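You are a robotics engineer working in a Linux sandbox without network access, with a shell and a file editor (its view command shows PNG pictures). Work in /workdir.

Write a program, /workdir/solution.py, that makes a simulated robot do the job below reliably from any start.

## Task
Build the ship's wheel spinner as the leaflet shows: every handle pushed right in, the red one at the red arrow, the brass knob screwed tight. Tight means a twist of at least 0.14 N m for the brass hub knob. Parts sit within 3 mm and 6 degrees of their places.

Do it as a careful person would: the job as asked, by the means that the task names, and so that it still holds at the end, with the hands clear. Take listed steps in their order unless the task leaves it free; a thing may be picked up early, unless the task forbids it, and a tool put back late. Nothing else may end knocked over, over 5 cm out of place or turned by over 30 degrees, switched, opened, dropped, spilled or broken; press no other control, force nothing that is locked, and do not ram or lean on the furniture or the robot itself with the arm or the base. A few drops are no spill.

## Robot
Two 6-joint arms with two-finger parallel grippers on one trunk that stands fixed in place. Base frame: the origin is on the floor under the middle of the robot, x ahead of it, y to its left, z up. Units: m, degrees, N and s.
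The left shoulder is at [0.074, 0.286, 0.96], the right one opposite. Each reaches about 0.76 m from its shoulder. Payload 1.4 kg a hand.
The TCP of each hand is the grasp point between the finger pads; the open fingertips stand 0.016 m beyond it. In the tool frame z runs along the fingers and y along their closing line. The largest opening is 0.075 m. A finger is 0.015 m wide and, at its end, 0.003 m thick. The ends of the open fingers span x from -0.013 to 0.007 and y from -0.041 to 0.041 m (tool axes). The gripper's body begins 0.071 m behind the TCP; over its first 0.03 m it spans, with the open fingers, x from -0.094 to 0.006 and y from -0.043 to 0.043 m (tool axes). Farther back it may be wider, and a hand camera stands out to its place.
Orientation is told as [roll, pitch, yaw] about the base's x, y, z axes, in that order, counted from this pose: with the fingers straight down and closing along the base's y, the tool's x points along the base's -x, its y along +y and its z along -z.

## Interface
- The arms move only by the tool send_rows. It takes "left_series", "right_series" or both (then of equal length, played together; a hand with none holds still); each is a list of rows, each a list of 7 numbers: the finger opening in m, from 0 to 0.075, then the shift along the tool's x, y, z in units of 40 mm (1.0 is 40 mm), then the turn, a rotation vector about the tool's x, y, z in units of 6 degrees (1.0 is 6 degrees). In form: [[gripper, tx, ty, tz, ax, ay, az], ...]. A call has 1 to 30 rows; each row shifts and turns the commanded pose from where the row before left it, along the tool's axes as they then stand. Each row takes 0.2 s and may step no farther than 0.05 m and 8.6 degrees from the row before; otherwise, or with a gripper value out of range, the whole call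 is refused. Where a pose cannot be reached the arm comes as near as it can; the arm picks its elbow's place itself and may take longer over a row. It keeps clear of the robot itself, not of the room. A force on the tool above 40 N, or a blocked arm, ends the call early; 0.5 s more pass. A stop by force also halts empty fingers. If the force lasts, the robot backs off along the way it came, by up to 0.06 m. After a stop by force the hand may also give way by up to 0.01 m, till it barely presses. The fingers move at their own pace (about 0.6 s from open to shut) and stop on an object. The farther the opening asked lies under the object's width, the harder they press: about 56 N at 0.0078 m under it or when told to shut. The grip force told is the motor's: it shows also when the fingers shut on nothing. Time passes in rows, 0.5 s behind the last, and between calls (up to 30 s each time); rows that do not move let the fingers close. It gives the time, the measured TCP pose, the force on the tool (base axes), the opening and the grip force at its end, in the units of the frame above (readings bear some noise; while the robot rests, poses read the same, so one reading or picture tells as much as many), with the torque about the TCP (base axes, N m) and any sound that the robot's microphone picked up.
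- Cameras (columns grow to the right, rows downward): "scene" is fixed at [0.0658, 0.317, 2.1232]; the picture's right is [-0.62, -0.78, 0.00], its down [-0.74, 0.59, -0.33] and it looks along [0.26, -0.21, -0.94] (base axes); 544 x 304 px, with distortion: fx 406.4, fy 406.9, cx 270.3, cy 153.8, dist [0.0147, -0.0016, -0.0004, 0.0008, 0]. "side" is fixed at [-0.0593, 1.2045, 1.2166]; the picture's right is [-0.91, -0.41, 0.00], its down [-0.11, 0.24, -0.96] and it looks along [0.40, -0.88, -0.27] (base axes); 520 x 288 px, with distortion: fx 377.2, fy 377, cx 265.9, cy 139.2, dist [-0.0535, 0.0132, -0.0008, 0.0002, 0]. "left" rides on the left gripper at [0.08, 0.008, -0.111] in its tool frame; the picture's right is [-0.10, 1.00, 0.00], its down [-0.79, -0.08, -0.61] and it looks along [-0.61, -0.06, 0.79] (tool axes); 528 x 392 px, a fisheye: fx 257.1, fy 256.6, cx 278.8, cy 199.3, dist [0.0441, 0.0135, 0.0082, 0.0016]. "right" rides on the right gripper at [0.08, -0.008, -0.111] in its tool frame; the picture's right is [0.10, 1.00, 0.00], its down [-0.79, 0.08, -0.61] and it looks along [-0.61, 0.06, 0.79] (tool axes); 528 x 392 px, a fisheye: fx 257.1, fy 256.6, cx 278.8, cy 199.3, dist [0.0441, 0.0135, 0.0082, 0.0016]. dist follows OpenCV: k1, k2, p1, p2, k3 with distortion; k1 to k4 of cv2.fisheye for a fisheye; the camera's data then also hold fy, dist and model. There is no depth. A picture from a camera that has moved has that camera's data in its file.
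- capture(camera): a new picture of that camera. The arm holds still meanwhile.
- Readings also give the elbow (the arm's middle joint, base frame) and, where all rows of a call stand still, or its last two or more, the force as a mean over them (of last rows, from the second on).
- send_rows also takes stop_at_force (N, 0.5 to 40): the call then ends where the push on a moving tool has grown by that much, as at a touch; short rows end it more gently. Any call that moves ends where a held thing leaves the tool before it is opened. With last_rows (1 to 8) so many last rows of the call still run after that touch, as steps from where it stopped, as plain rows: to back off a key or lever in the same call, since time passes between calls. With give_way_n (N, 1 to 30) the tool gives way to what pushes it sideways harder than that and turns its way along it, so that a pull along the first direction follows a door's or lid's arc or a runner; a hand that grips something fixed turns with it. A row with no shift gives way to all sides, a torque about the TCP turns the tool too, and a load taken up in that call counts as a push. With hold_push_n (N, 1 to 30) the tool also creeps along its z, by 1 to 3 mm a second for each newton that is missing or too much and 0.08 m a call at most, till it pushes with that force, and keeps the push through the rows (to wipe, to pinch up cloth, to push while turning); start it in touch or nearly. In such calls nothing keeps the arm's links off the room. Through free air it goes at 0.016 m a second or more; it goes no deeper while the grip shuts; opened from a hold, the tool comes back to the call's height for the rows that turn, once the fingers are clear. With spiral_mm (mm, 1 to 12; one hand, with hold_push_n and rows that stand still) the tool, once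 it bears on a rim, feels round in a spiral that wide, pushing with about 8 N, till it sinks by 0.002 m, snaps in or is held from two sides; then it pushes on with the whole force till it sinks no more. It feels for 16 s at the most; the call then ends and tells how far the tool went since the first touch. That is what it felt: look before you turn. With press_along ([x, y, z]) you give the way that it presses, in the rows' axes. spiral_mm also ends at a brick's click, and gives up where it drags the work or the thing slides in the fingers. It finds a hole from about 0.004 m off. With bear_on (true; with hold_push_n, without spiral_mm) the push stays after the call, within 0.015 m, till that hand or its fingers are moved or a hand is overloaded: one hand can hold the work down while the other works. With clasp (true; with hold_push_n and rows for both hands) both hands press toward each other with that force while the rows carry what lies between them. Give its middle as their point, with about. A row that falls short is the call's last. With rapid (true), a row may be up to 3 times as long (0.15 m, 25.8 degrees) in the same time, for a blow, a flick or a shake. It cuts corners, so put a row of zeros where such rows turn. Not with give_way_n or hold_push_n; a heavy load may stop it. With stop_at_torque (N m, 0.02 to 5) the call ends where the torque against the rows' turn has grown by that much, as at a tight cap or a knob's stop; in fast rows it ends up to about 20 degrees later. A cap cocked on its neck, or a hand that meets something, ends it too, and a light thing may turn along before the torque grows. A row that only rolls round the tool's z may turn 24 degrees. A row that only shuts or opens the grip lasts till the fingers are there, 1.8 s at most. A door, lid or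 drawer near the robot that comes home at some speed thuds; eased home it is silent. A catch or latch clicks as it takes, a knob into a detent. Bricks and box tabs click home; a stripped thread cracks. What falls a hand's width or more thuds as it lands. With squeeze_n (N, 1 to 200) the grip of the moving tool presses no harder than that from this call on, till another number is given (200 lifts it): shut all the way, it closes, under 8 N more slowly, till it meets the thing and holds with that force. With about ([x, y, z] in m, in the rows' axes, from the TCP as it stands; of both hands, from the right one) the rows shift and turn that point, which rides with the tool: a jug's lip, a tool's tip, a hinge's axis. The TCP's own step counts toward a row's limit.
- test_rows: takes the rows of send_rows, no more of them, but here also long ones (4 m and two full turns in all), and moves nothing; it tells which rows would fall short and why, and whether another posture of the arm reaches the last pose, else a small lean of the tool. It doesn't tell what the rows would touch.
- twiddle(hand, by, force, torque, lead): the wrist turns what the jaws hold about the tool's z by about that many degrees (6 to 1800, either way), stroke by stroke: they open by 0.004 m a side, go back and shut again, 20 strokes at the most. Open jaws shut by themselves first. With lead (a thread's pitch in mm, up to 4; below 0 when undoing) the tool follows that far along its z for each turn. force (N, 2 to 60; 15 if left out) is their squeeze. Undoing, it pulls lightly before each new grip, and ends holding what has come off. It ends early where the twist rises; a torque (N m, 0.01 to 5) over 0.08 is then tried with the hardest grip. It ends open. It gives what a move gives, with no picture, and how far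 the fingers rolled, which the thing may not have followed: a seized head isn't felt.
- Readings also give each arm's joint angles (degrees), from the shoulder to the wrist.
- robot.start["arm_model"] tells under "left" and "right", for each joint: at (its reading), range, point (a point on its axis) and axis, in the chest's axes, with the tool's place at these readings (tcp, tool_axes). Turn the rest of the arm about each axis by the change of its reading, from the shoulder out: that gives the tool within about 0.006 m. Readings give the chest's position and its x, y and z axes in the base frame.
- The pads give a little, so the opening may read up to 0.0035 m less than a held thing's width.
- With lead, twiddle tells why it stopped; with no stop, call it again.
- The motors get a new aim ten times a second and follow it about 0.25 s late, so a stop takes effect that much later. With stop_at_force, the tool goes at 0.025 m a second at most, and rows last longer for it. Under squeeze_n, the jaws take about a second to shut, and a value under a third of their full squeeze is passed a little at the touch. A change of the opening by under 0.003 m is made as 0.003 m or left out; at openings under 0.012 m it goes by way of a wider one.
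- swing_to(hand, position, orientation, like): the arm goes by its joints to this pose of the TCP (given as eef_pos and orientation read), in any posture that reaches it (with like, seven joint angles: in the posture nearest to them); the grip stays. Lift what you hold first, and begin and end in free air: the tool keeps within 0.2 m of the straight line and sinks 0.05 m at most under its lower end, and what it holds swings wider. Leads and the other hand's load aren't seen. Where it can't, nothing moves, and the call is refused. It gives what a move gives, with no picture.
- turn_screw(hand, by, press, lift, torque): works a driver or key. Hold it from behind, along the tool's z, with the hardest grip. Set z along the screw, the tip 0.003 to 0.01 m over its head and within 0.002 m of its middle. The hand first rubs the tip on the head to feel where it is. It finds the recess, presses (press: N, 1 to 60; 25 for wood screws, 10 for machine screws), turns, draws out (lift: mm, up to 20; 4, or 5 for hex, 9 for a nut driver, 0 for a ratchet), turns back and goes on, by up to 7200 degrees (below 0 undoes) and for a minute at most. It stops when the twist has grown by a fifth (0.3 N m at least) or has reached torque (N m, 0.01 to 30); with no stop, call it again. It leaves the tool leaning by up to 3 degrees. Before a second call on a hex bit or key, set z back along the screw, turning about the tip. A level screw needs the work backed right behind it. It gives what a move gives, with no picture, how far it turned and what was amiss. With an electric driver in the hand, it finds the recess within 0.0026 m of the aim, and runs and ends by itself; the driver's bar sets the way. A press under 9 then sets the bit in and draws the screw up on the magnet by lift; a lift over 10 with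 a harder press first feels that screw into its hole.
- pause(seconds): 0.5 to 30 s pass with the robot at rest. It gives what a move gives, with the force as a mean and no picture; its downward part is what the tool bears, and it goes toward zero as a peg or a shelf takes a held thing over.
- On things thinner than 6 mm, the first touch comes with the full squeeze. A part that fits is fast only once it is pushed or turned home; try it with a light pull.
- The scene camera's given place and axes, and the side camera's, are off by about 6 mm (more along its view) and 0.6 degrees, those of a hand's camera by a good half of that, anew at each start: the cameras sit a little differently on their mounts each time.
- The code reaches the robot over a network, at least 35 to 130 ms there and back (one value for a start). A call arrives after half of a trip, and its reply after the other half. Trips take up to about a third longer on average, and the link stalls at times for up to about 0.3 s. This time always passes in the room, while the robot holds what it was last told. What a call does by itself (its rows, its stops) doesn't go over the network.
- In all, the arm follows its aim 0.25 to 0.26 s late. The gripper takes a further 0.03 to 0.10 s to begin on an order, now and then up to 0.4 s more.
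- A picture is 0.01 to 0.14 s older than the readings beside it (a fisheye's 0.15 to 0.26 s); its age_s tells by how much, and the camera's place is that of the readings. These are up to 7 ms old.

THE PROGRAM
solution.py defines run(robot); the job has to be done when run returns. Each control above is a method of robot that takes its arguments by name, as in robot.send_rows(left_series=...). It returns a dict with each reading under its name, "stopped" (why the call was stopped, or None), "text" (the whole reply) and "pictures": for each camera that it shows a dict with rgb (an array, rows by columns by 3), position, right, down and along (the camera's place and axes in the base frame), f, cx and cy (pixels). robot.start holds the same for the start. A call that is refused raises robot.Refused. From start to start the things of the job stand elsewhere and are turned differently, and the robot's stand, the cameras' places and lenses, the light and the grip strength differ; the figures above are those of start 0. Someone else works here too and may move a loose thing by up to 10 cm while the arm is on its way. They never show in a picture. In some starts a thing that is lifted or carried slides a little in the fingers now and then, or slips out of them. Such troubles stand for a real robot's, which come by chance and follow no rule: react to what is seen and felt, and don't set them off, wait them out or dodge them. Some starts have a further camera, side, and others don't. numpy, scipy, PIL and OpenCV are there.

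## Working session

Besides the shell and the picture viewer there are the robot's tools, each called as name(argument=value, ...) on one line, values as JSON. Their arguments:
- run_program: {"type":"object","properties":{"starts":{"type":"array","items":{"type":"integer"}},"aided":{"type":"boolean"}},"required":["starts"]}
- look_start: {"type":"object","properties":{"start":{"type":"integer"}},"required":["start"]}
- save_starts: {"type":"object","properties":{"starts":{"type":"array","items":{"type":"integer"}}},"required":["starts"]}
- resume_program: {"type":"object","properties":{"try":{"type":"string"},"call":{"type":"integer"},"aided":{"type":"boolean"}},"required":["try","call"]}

Start 0 reads:
time_s: 0.0
left_eef_pos: [0.269, 0.0558, 0.9911]
left_orientation: [-0.1, -0.5, -0.2]
left_wrist_force: [0.0, 0.5, 0.9]
left_torque: [-0.02, 0.01, -0.01]
left_gripper_width: 0.075
left_gripper_force: 0.1
left_joint angles: [44.1, 17.3, 0.0, 81.9, 80.4, 90.3, 43.9]
left_elbow: [0.1311, 0.231, 1.2121]
right_eef_pos: [0.2826, -0.178, 1.0273]
right_orientation: [0.4, -0.1, 0.2]
right_wrist_force: [-1.0, 0.4, -0.6]
right_torque: [0.04, 0.0, 0.01]
right_gripper_width: 0.075
right_gripper_force: 0.0
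right_joint angles: [24.4, 5.2, 0.0, 88.3, 86.2, 89.7, 24.2]
right_elbow: [0.1, -0.282, 1.2229]
chest position: [-0.0001, -0.0001, 0.96]
chest axes: [[1.0, -0.0002, 0.0], [0.0002, 1.0, 0.0], [0.0, 0.0, 1.0]]
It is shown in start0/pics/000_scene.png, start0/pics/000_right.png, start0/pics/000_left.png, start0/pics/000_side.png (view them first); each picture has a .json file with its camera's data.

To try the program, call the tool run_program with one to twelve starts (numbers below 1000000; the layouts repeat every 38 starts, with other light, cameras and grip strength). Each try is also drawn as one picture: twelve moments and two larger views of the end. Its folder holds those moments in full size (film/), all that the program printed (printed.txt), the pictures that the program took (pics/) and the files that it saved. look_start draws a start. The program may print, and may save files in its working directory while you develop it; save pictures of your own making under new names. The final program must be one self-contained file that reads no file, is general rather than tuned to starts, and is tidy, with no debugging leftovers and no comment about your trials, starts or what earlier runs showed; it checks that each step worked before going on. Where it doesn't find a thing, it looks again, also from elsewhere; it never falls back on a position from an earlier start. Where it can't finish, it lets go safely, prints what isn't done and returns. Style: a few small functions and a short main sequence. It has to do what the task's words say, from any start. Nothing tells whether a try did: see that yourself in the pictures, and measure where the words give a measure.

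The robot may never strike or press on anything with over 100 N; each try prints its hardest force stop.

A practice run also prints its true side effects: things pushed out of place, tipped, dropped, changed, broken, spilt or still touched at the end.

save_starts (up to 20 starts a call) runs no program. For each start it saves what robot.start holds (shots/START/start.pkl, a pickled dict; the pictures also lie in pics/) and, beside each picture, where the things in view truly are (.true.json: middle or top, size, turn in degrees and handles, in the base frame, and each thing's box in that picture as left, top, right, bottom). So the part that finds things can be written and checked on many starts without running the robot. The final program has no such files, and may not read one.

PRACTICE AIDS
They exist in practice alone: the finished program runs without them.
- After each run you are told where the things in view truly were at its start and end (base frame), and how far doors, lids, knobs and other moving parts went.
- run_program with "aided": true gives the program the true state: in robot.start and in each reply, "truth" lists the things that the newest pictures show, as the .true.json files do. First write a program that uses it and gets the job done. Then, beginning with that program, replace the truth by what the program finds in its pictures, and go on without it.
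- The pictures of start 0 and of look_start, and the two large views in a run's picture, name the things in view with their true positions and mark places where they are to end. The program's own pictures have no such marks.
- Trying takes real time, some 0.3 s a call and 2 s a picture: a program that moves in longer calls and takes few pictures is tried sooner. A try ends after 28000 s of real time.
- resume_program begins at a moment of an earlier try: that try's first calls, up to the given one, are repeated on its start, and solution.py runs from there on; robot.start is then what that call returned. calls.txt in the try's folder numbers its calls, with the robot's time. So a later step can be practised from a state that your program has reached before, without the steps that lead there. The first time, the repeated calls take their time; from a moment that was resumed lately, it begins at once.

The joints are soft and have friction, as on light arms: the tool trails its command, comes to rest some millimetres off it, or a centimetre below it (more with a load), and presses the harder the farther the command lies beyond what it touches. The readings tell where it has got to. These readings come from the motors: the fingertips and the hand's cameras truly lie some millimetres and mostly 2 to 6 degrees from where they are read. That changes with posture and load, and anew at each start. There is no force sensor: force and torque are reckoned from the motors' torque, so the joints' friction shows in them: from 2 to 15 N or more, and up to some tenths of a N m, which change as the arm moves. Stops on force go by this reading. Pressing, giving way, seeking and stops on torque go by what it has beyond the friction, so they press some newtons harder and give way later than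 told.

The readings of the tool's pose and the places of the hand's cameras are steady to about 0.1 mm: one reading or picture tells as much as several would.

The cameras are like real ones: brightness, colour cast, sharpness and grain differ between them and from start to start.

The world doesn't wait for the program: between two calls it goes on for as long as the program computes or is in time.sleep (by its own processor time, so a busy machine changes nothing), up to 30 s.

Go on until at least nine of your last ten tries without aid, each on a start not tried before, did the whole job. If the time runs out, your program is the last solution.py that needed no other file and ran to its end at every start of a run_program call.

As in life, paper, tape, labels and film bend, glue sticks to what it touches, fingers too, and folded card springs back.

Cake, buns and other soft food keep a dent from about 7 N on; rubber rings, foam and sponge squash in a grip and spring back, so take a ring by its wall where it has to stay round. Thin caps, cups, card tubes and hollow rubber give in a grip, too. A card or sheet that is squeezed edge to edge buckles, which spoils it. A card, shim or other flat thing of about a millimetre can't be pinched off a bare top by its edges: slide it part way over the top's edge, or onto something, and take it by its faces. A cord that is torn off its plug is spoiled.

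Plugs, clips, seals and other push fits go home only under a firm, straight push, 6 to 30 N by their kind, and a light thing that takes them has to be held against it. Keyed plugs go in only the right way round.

```bash
cd /workdir; ls -laR . | head -50; nproc; python3 -c "import cv2, scipy, numpy; print(cv2.__version__, scipy.__version__, numpy.__version__)"; cat start0/pics/*.json
```

```text
.:
total 16
drwxr-xr-x  4 agent agent 4096 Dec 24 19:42 .
drwxr-xr-x 22 root  root  4096 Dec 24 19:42 ..
drwxr-xr-x  2 agent agent 4096 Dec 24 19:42 pics
drwxr-xr-x  3 agent agent 4096 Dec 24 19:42 start0

./pics:
total 8
drwxr-xr-x 2 agent agent 4096 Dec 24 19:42 .
drwxr-xr-x 4 agent agent 4096 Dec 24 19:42 ..

./start0:
total 12
drwxr-xr-x 3 agent agent 4096 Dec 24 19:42 .
drwxr-xr-x 4 agent agent 4096 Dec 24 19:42 ..
drwxr-xr-x 2 agent agent 4096 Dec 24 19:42 pics

./start0/pics:
total 1224
drwxr-xr-x 2 agent agent   4096 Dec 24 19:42 .
drwxr-xr-x 3 agent agent   4096 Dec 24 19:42 ..
-rw-r--r-- 1 agent agent    274 Jan  1  1970 000_left.json
-rw-r--r-- 1 agent agent 299956 Jan  1  1970 000_left.png
-rw-r--r-- 1 agent agent    274 Jan  1  1970 000_right.json
-rw-r--r-- 1 agent agent 342955 Jan  1  1970 000_right.png
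-rw-r--r-- 1 agent agent    276 Jan  1  1970 000_scene.json
-rw-r--r-- 1 agent agent 314159 Jan  1  1970 000_scene.png
-rw-r--r-- 1 agent agent    279 Jan  1  1970 000_side.json
-rw-r--r-- 1 agent agent 263521 Jan  1  1970 000_side.png
2
4.12.0 1.16.1 2.3.5
{"position": [0.1876, 0.0646, 1.1007], "right": [0.0999, 0.995, -0.0004], "down": [0.7805, -0.0782, 0.6202], "along": [0.6171, -0.0623, -0.7844], "f": 257.1, "cx": 278.8, "cy": 199.3, "fy": 256.6, "dist": [0.0441, 0.0135, 0.0082, 0.0016], "model": "fisheye", "age_s": 0.187}{"position": [0.2008, -0.1874, 1.1382], "right": [-0.1024, 0.9947, 0.0059], "down": [0.7844, 0.0771, 0.6155], "along": [0.6117, 0.0677, -0.7882], "f": 257.1, "cx": 278.8, "cy": 199.3, "fy": 256.6, "dist": [0.0441, 0.0135, 0.0082, 0.0016], "model": "fisheye", "age_s": 0.168}{"position": [0.0658, 0.317, 2.1232], "right": [-0.6217, -0.7833, 0.0], "down": [-0.7391, 0.5867, -0.331], "along": [0.2592, -0.2058, -0.9436], "f": 406.4, "cx": 270.3, "cy": 153.8, "fy": 406.9, "dist": [0.0147, -0.0016, -0.0004, 0.0008, 0], "model": "radial", "age_s": 0.056}{"position": [-0.0593, 1.2045, 1.2166], "right": [-0.9102, -0.4142, 0.0], "down": [-0.1105, 0.2428, -0.9638], "along": [0.3992, -0.8772, -0.2667], "f": 377.2, "cx": 265.9, "cy": 139.2, "fy": 377.0, "dist": [-0.0535, 0.0132, -0.0008, 0.0002, 0], "model": "radial", "age_s": 0.096}
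```

View /workdir/start0/pics/000_scene.png

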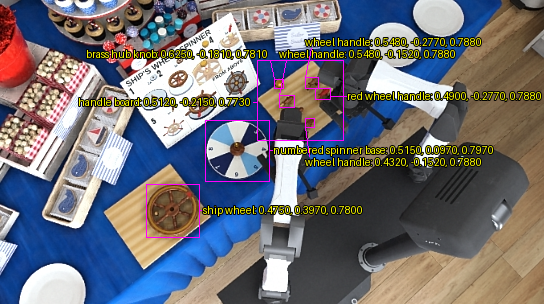

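View /workdir/start0/pics/000_right.png

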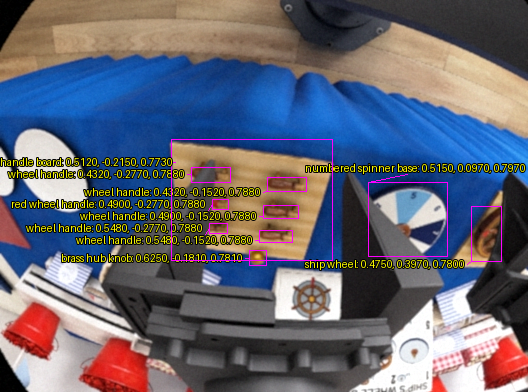

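View /workdir/start0/pics/000_left.png

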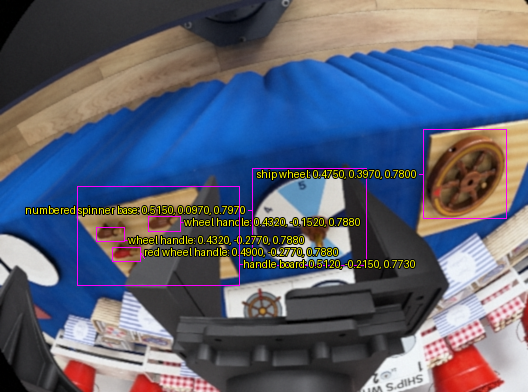

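View /workdir/start0/pics/000_side.png

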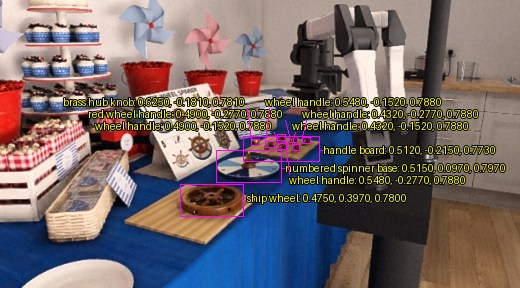

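save_starts(starts=[0,1,2,3,4,5,6,7,8,9,10,11,12,13,14,15,16,17,18,19])

```text
shots/0: start.pkl, pics/000_scene.true.json, pics/000_right.true.json, pics/000_left.true.json, pics/000_side.true.json
shots/1: start.pkl, pics/000_scene.true.json, pics/000_right.true.json, pics/000_left.true.json, pics/000_side.true.json
shots/2: start.pkl, pics/000_scene.true.json, pics/000_right.true.json, pics/000_left.true.json, pics/000_side.true.json
shots/3: start.pkl, pics/000_scene.true.json, pics/000_right.true.json, pics/000_left.true.json, pics/000_side.true.json
shots/4: start.pkl, pics/000_scene.true.json, pics/000_right.true.json, pics/000_left.true.json, pics/000_side.true.json
shots/5: start.pkl, pics/000_scene.true.json, pics/000_right.true.json, pics/000_left.true.json, pics/000_side.true.json
shots/6: start.pkl, pics/000_scene.true.json, pics/000_right.true.json, pics/000_left.true.json, pics/000_side.true.json
shots/7: start.pkl, pics/000_scene.true.json, pics/000_right.true.json, pics/000_left.true.json, pics/000_side.true.json
shots/8: start.pkl, pics/000_scene.true.json, pics/000_right.true.json, pics/000_left.true.json, pics/000_side.true.json
shots/9: start.pkl, pics/000_scene.true.json, pics/000_right.true.json, pics/000_left.true.json, pics/000_side.true.json
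shots/10: start.pkl, pics/000_scene.true.json, pics/000_right.true.json, pics/000_left.true.json, pics/000_side.true.json
shots/11: start.pkl, pics/000_scene.true.json, pics/000_right.true.json, pics/000_left.true.json, pics/000_side.true.json
shots/12: start.pkl, pics/000_scene.true.json, pics/000_right.true.json, pics/000_left.true.json, pics/000_side.true.json
shots/13: start.pkl, pics/000_scene.true.json, pics/000_right.true.json, pics/000_left.true.json, pics/000_side.true.json
shots/14: start.pkl, pics/000_scene.true.json, pics/000_right.true.json, pics/000_left.true.json, pics/000_side.true.json
shots/15: start.pkl, pics/000_scene.true.json, pics/000_right.true.json, pics/000_left.true.json, pics/000_side.true.json
shots/16: start.pkl, pics/000_scene.true.json, pics/000_right.true.json, pics/000_left.true.json, pics/000_side.true.json
shots/17: start.pkl, pics/000_scene.true.json, pics/000_right.true.json, pics/000_left.true.json, pics/000_side.true.json
shots/18: start.pkl, pics/000_scene.true.json, pics/000_right.true.json, pics/000_left.true.json, pics/000_side.true.json
shots/19: start.pkl, pics/000_scene.true.json, pics/000_right.true.json, pics/000_left.true.json, pics/000_side.true.json
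```

save_starts(starts=[20,21,22,23,24,25,26,27,28,29,30,31,32,33,34,35,36,37])

```text
shots/20: start.pkl, pics/000_scene.true.json, pics/000_right.true.json, pics/000_left.true.json, pics/000_side.true.json
shots/21: start.pkl, pics/000_scene.true.json, pics/000_right.true.json, pics/000_left.true.json, pics/000_side.true.json
shots/22: start.pkl, pics/000_scene.true.json, pics/000_right.true.json, pics/000_left.true.json, pics/000_side.true.json
shots/23: start.pkl, pics/000_scene.true.json, pics/000_right.true.json, pics/000_left.true.json, pics/000_side.true.json
shots/24: start.pkl, pics/000_scene.true.json, pics/000_right.true.json, pics/000_left.true.json, pics/000_side.true.json
shots/25: start.pkl, pics/000_scene.true.json, pics/000_right.true.json, pics/000_left.true.json, pics/000_side.true.json
shots/26: start.pkl, pics/000_scene.true.json, pics/000_right.true.json, pics/000_left.true.json, pics/000_side.true.json
shots/27: start.pkl, pics/000_scene.true.json, pics/000_right.true.json, pics/000_left.true.json, pics/000_side.true.json
shots/28: start.pkl, pics/000_scene.true.json, pics/000_right.true.json, pics/000_left.true.json, pics/000_side.true.json
shots/29: start.pkl, pics/000_scene.true.json, pics/000_right.true.json, pics/000_left.true.json, pics/000_side.true.json
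shots/30: start.pkl, pics/000_scene.true.json, pics/000_right.true.json, pics/000_left.true.json, pics/000_side.true.json
shots/31: start.pkl, pics/000_scene.true.json, pics/000_right.true.json, pics/000_left.true.json, pics/000_side.true.json
shots/32: start.pkl, pics/000_scene.true.json, pics/000_right.true.json, pics/000_left.true.json, pics/000_side.true.json
shots/33: start.pkl, pics/000_scene.true.json, pics/000_right.true.json, pics/000_left.true.json, pics/000_side.true.json
shots/34: start.pkl, pics/000_scene.true.json, pics/000_right.true.json, pics/000_left.true.json, pics/000_side.true.json
shots/35: start.pkl, pics/000_scene.true.json, pics/000_right.true.json, pics/000_left.true.json, pics/000_side.true.json
shots/36: start.pkl, pics/000_scene.true.json, pics/000_right.true.json, pics/000_left.true.json, pics/000_side.true.json
shots/37: start.pkl, pics/000_scene.true.json, pics/000_right.true.json, pics/000_left.true.json, pics/000_side.true.json
```

```bash
cd /workdir; ls shots/0 shots/0/pics; cat shots/0/pics/000_scene.true.json; echo; cat shots/0/pics/000_right.true.json; python3 -c "
import pickle
d=pickle.load(open('shots/0/start.pkl','rb'))
for k,v in d.items():
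    if k=='pictures':
        for c,p in v.items(): print(c,{kk:(vv if kk!='rgb' else vv.shape) for kk,vv in p.items()})
    else: print(k,v)
"
```

```text
shots/0:
pics
start.pkl

shots/0/pics:
000_left.json
000_left.png
000_left.true.json
000_right.json
000_right.png
000_right.true.json
000_scene.json
000_scene.png
000_scene.true.json
000_side.json
000_side.png
000_side.true.json
{"time_s": 0.0, "things": [{"name": "numbered spinner base", "centre": [0.515, 0.097, 0.797], "size": [0.224, 0.224, 0.075], "yaw": -84.0, "tilt": 0, "foot_top_z": [0.76, 0.835], "box": [205, 120, 269, 181]}, {"name": "ship wheel", "centre": [0.475, 0.397, 0.78], "size": [0.172, 0.172, 0.022], "yaw": -86.0, "tilt": 0, "foot_top_z": [0.769, 0.791], "box": [146, 184, 199, 237]}, {"name": "wheel handle", "centre": [0.432, -0.152, 0.788], "size": [0.018, 0.018, 0.062], "yaw": 172.0, "tilt": 90, "foot_top_z": [0.779, 0.797], "box": [305, 118, 314, 127]}, {"name": "wheel handle", "centre": [0.432, -0.277, 0.788], "size": [0.018, 0.018, 0.062], "yaw": 172.0, "tilt": 90, "foot_top_z": [0.779, 0.797]}, {"name": "wheel handle", "centre": [0.49, -0.152, 0.788], "size": [0.018, 0.018, 0.062], "yaw": 172.0, "tilt": 90, "foot_top_z": [0.779, 0.797]}, {"name": "red wheel handle", "centre": [0.49, -0.277, 0.788], "size": [0.018, 0.018, 0.062], "yaw": 172.0, "tilt": 90, "foot_top_z": [0.779, 0.797], "box": [315, 88, 330, 99]}, {"name": "wheel handle", "centre": [0.548, -0.152, 0.788], "size": [0.018, 0.018, 0.062], "yaw": 172.0, "tilt": 90, "foot_top_z": [0.779, 0.797], "box": [279, 95, 294, 107]}, {"name": "wheel handle", "centre": [0.548, -0.277, 0.788], "size": [0.018, 0.018, 0.062], "yaw": 172.0, "tilt": 90, "foot_top_z": [0.779, 0.797], "box": [305, 77, 318, 88]}, {"name": "brass hub knob", "centre": [0.625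, -0.181, 0.781], "size": [0.032, 0.032, 0.025], "yaw": -116.0, "tilt": 0, "foot_top_z": [0.769, 0.794], "box": [274, 79, 283, 88]}, {"name": "handle board", "centre": [0.512, -0.215, 0.773], "size": [0.27, 0.24, 0.027], "yaw": -90.0, "tilt": 0, "foot_top_z": [0.76, 0.787], "box": [257, 60, 343, 140]}]}
{"time_s": 0.0, "things": [{"name": "numbered spinner base", "centre": [0.515, 0.097, 0.797], "size": [0.224, 0.224, 0.075], "yaw": -84.0, "tilt": 0, "foot_top_z": [0.76, 0.835], "box": [368, 182, 447, 256]}, {"name": "ship wheel", "centre": [0.475, 0.397, 0.78], "size": [0.172, 0.172, 0.022], "yaw": -86.0, "tilt": 0, "foot_top_z": [0.769, 0.791], "box": [471, 206, 501, 261]}, {"name": "wheel handle", "centre": [0.432, -0.152, 0.788], "size": [0.018, 0.018, 0.062], "yaw": 172.0, "tilt": 90, "foot_top_z": [0.779, 0.797], "box": [267, 177, 306, 191]}, {"name": "wheel handle", "centre": [0.432, -0.277, 0.788], "size": [0.018, 0.018, 0.062], "yaw": 172.0, "tilt": 90, "foot_top_z": [0.779, 0.797], "box": [191, 167, 230, 182]}, {"name": "wheel handle", "centre": [0.49, -0.152, 0.788], "size": [0.018, 0.018, 0.062], "yaw": 172.0, "tilt": 90, "foot_top_z": [0.779, 0.797], "box": [263, 205, 298, 218]}, {"name": "red wheel handle", "centre": [0.49, -0.277, 0.788], "size": [0.018, 0.018, 0.062], "yaw": 172.0, "tilt": 90, "foot_top_z": [0.779, 0.797], "box": [212, 199, 228, 209]}, {"name": "wheel handle", "centre": [0.548, -0.152, 0.788], "size": [0.018, 0.018, 0.062], "yaw": 172.0, "tilt": 90, "foot_top_z": [0.779, 0.797], "box": [259, 230, 292, 242]}, {"name": "wheel handle", "centre": [0.548, -0.277, 0.788], "size": [0.018, 0.018, 0.062], "yaw": 172.0, "tilt": 90, "foot_top_z": [0.779, 0.797], "box": [209, 223, 227, 233]}, {"name": "brass hub knob", "centre": [0.625, -0.181, 0.781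], "size": [0.032, 0.032, 0.025], "yaw": -116.0, "tilt": 0, "foot_top_z": [0.769, 0.794], "box": [249, 250, 266, 265]}, {"name": "handle board", "centre": [0.512, -0.215, 0.773], "size": [0.27, 0.24, 0.027], "yaw": -90.0, "tilt": 0, "foot_top_z": [0.76, 0.787], "box": [171, 139, 332, 260]}]}stopped None
text time_s: 0.0
left_eef_pos: [0.269, 0.0558, 0.9911]
left_orientation: [-0.1, -0.5, -0.2]
left_wrist_force: [0.0, 0.5, 0.9]
left_torque: [-0.02, 0.01, -0.01]
left_gripper_width: 0.075
left_gripper_force: 0.1
left_joint angles: [44.1, 17.3, 0.0, 81.9, 80.4, 90.3, 43.9]
left_elbow: [0.1311, 0.231, 1.2121]
right_eef_pos: [0.2826, -0.178, 1.0273]
right_orientation: [0.4, -0.1, 0.2]
right_wrist_force: [-1.0, 0.4, -0.6]
right_torque: [0.04, 0.0, 0.01]
right_gripper_width: 0.075
right_gripper_force: 0.0
right_joint angles: [24.4, 5.2, 0.0, 88.3, 86.2, 89.7, 24.2]
right_elbow: [0.1, -0.282, 1.2229]
chest position: [-0.0001, -0.0001, 0.96]
chest axes: [[1.0, -0.0002, 0.0], [0.0002, 1.0, 0.0], [0.0, 0.0, 1.0]]
time_s 0.0
left_eef_pos [0.269, 0.0558, 0.9911]
left_orientation [-0.1, -0.5, -0.2]
left_wrist_force [0.0, 0.5, 0.9]
left_torque [-0.02, 0.01, -0.01]
left_gripper_width 0.075
left_gripper_force 0.1
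left_joint angles [44.1, 17.3, 0.0, 81.9, 80.4, 90.3, 43.9]
left_elbow [0.1311, 0.231, 1.2121]
right_eef_pos [0.2826, -0.178, 1.0273]
right_orientation [0.4, -0.1, 0.2]
right_wrist_force [-1.0, 0.4, -0.6]
right_torque [0.04, 0.0, 0.01]
right_gripper_width 0.075
right_gripper_force 0.0
right_joint angles [24.4, 5.2, 0.0, 88.3, 86.2, 89.7, 24.2]
right_elbow [0.1, -0.282, 1.2229]
chest position [-0.0001, -0.0001, 0.96]
chest axes [[1.0, -0.0002, 0.0], [0.0002, 1.0, 0.0], [0.0, 0.0, 1.0]]
scene {'position': array([0.0658, 0.317 , 2.1232]), 'right': array([-0.6217, -0.7833,  0.    ]), 'down': array([-0.7391,  0.5867, -0.331 ]), 'along': array([ 0.2592, -0.2058, -0.9436]), 'f': 406.4, 'cx': 270.3, 'cy': 153.8, 'fy': 406.9, 'dist': array([ 0.0147, -0.0016, -0.0004,  0.0008,  0.    ]), 'model': 'radial', 'age_s': 0.056, 'rgb': (304, 544, 3)}
right {'position': array([ 0.2008, -0.1874,  1.1382]), 'right': array([-0.1024,  0.9947,  0.0059]), 'down': array([0.7844, 0.0771, 0.6155]), 'along': array([ 0.6117,  0.0677, -0.7882]), 'f': 257.1, 'cx': 278.8, 'cy': 199.3, 'fy': 256.6, 'dist': array([0.0441, 0.0135, 0.0082, 0.0016]), 'model': 'fisheye', 'age_s': 0.168, 'rgb': (392, 528, 3)}
left {'position': array([0.1876, 0.0646, 1.1007]), 'right': array([ 9.99e-02,  9.95e-01, -4.00e-04]), 'down': array([ 0.7805, -0.0782,  0.6202]), 'along': array([ 0.6171, -0.0623, -0.7844]), 'f': 257.1, 'cx': 278.8, 'cy': 199.3, 'fy': 256.6, 'dist': array([0.0441, 0.0135, 0.0082, 0.0016]), 'model': 'fisheye', 'age_s': 0.187, 'rgb': (392, 528, 3)}
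side {'position': array([-0.0593,  1.2045,  1.2166]), 'right': array([-0.9102, -0.4142,  0.    ]), 'down': array([-0.1105,  0.2428, -0.9638]), 'along': array([ 0.3992, -0.8772, -0.2667]), 'f': 377.2, 'cx': 265.9, 'cy': 139.2, 'fy': 377.0, 'dist': array([-0.0535,  0.0132, -0.0008,  0.0002,  0.    ]), 'model': 'radial', 'age_s': 0.096, 'rgb': (288, 520, 3)}
arm_model {'left': {'at': [44.14, 17.32, 0.0, 81.93, 80.36, 90.31, 43.92], 'range': [[-148.0, 173.0], [-88.0, 118.0], [0.0, 0.0], [2.0, 175.0], [-88.0, 88.0], [2.0, 178.0], [-118.0, 118.0]], 'point': [[0.06, 0.3, -0.0409], [0.0743, 0.2861, 0.0], [0.0743, 0.2861, 0.0], [0.1307, 0.2313, 0.252], [0.3112, 0.0562, 0.2719], [0.3399, 0.0283, 0.1981], [0.3119, 0.0558, 0.1626]], 'axis': [[0.0, 0.0, -1.0], [0.6965, 0.7176, 0.0], [0.0, 0.0, 0.0], [0.6965, 0.7176, 0.0], [0.6965, 0.7176, 0.0], [0.7176, -0.6964, 0.0068], [-0.0086, 0.0009, 1.0]], 'slides': [False, False, False, False, False, False, False], 'tcp': [0.269, 0.0559, 0.0312], 'tool_axes': [[-1.0, 0.0039, -0.0086], [0.0039, 1.0, -0.0009], [0.0086, -0.0009, -1.0]]}, 'right': {'at': [24.42, 5.18, 0.0, 88.34, 86.2, 89.68, 24.22], 'range': [[-148.0, 173.0], [-88.0, 118.0], [0.0, 0.0], [2.0, 175.0], [-88.0, 88.0], [2.0, 178.0], [-118.0, 118.0]], 'point': [[0.06, -0.3, -0.0409], [0.0782, -0.2917, 0.0], [0.0782, -0.2917, 0.0], [0.0999, -0.2819, 0.2629], [0.3259, -0.1792, 0.3078], [0.3622, -0.1628, 0.2339], [0.3263, -0.1789, 0.1985]], 'axis': [[0.0, 0.0, 1.0], [-0.4134, 0.9105, 0.0], [0.0, 0.0, 0.0], [-0.4134, 0.9105, 0.0], [-0.4134, 0.9105, 0.0], [-0.9105, -0.4134, -0.0049], [0.0022, 0.0071, -1.0]], 'slides': [False, False, False, False, False, False, False], 'tcp': [0.2826, -0.1781, 0.0674], 'tool_axes': [[-1.0, -0.0035, -0.0022], [-0.0035, 1.0, 0.0071], [0.0022, 0.0071, -1.0]]}}
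```

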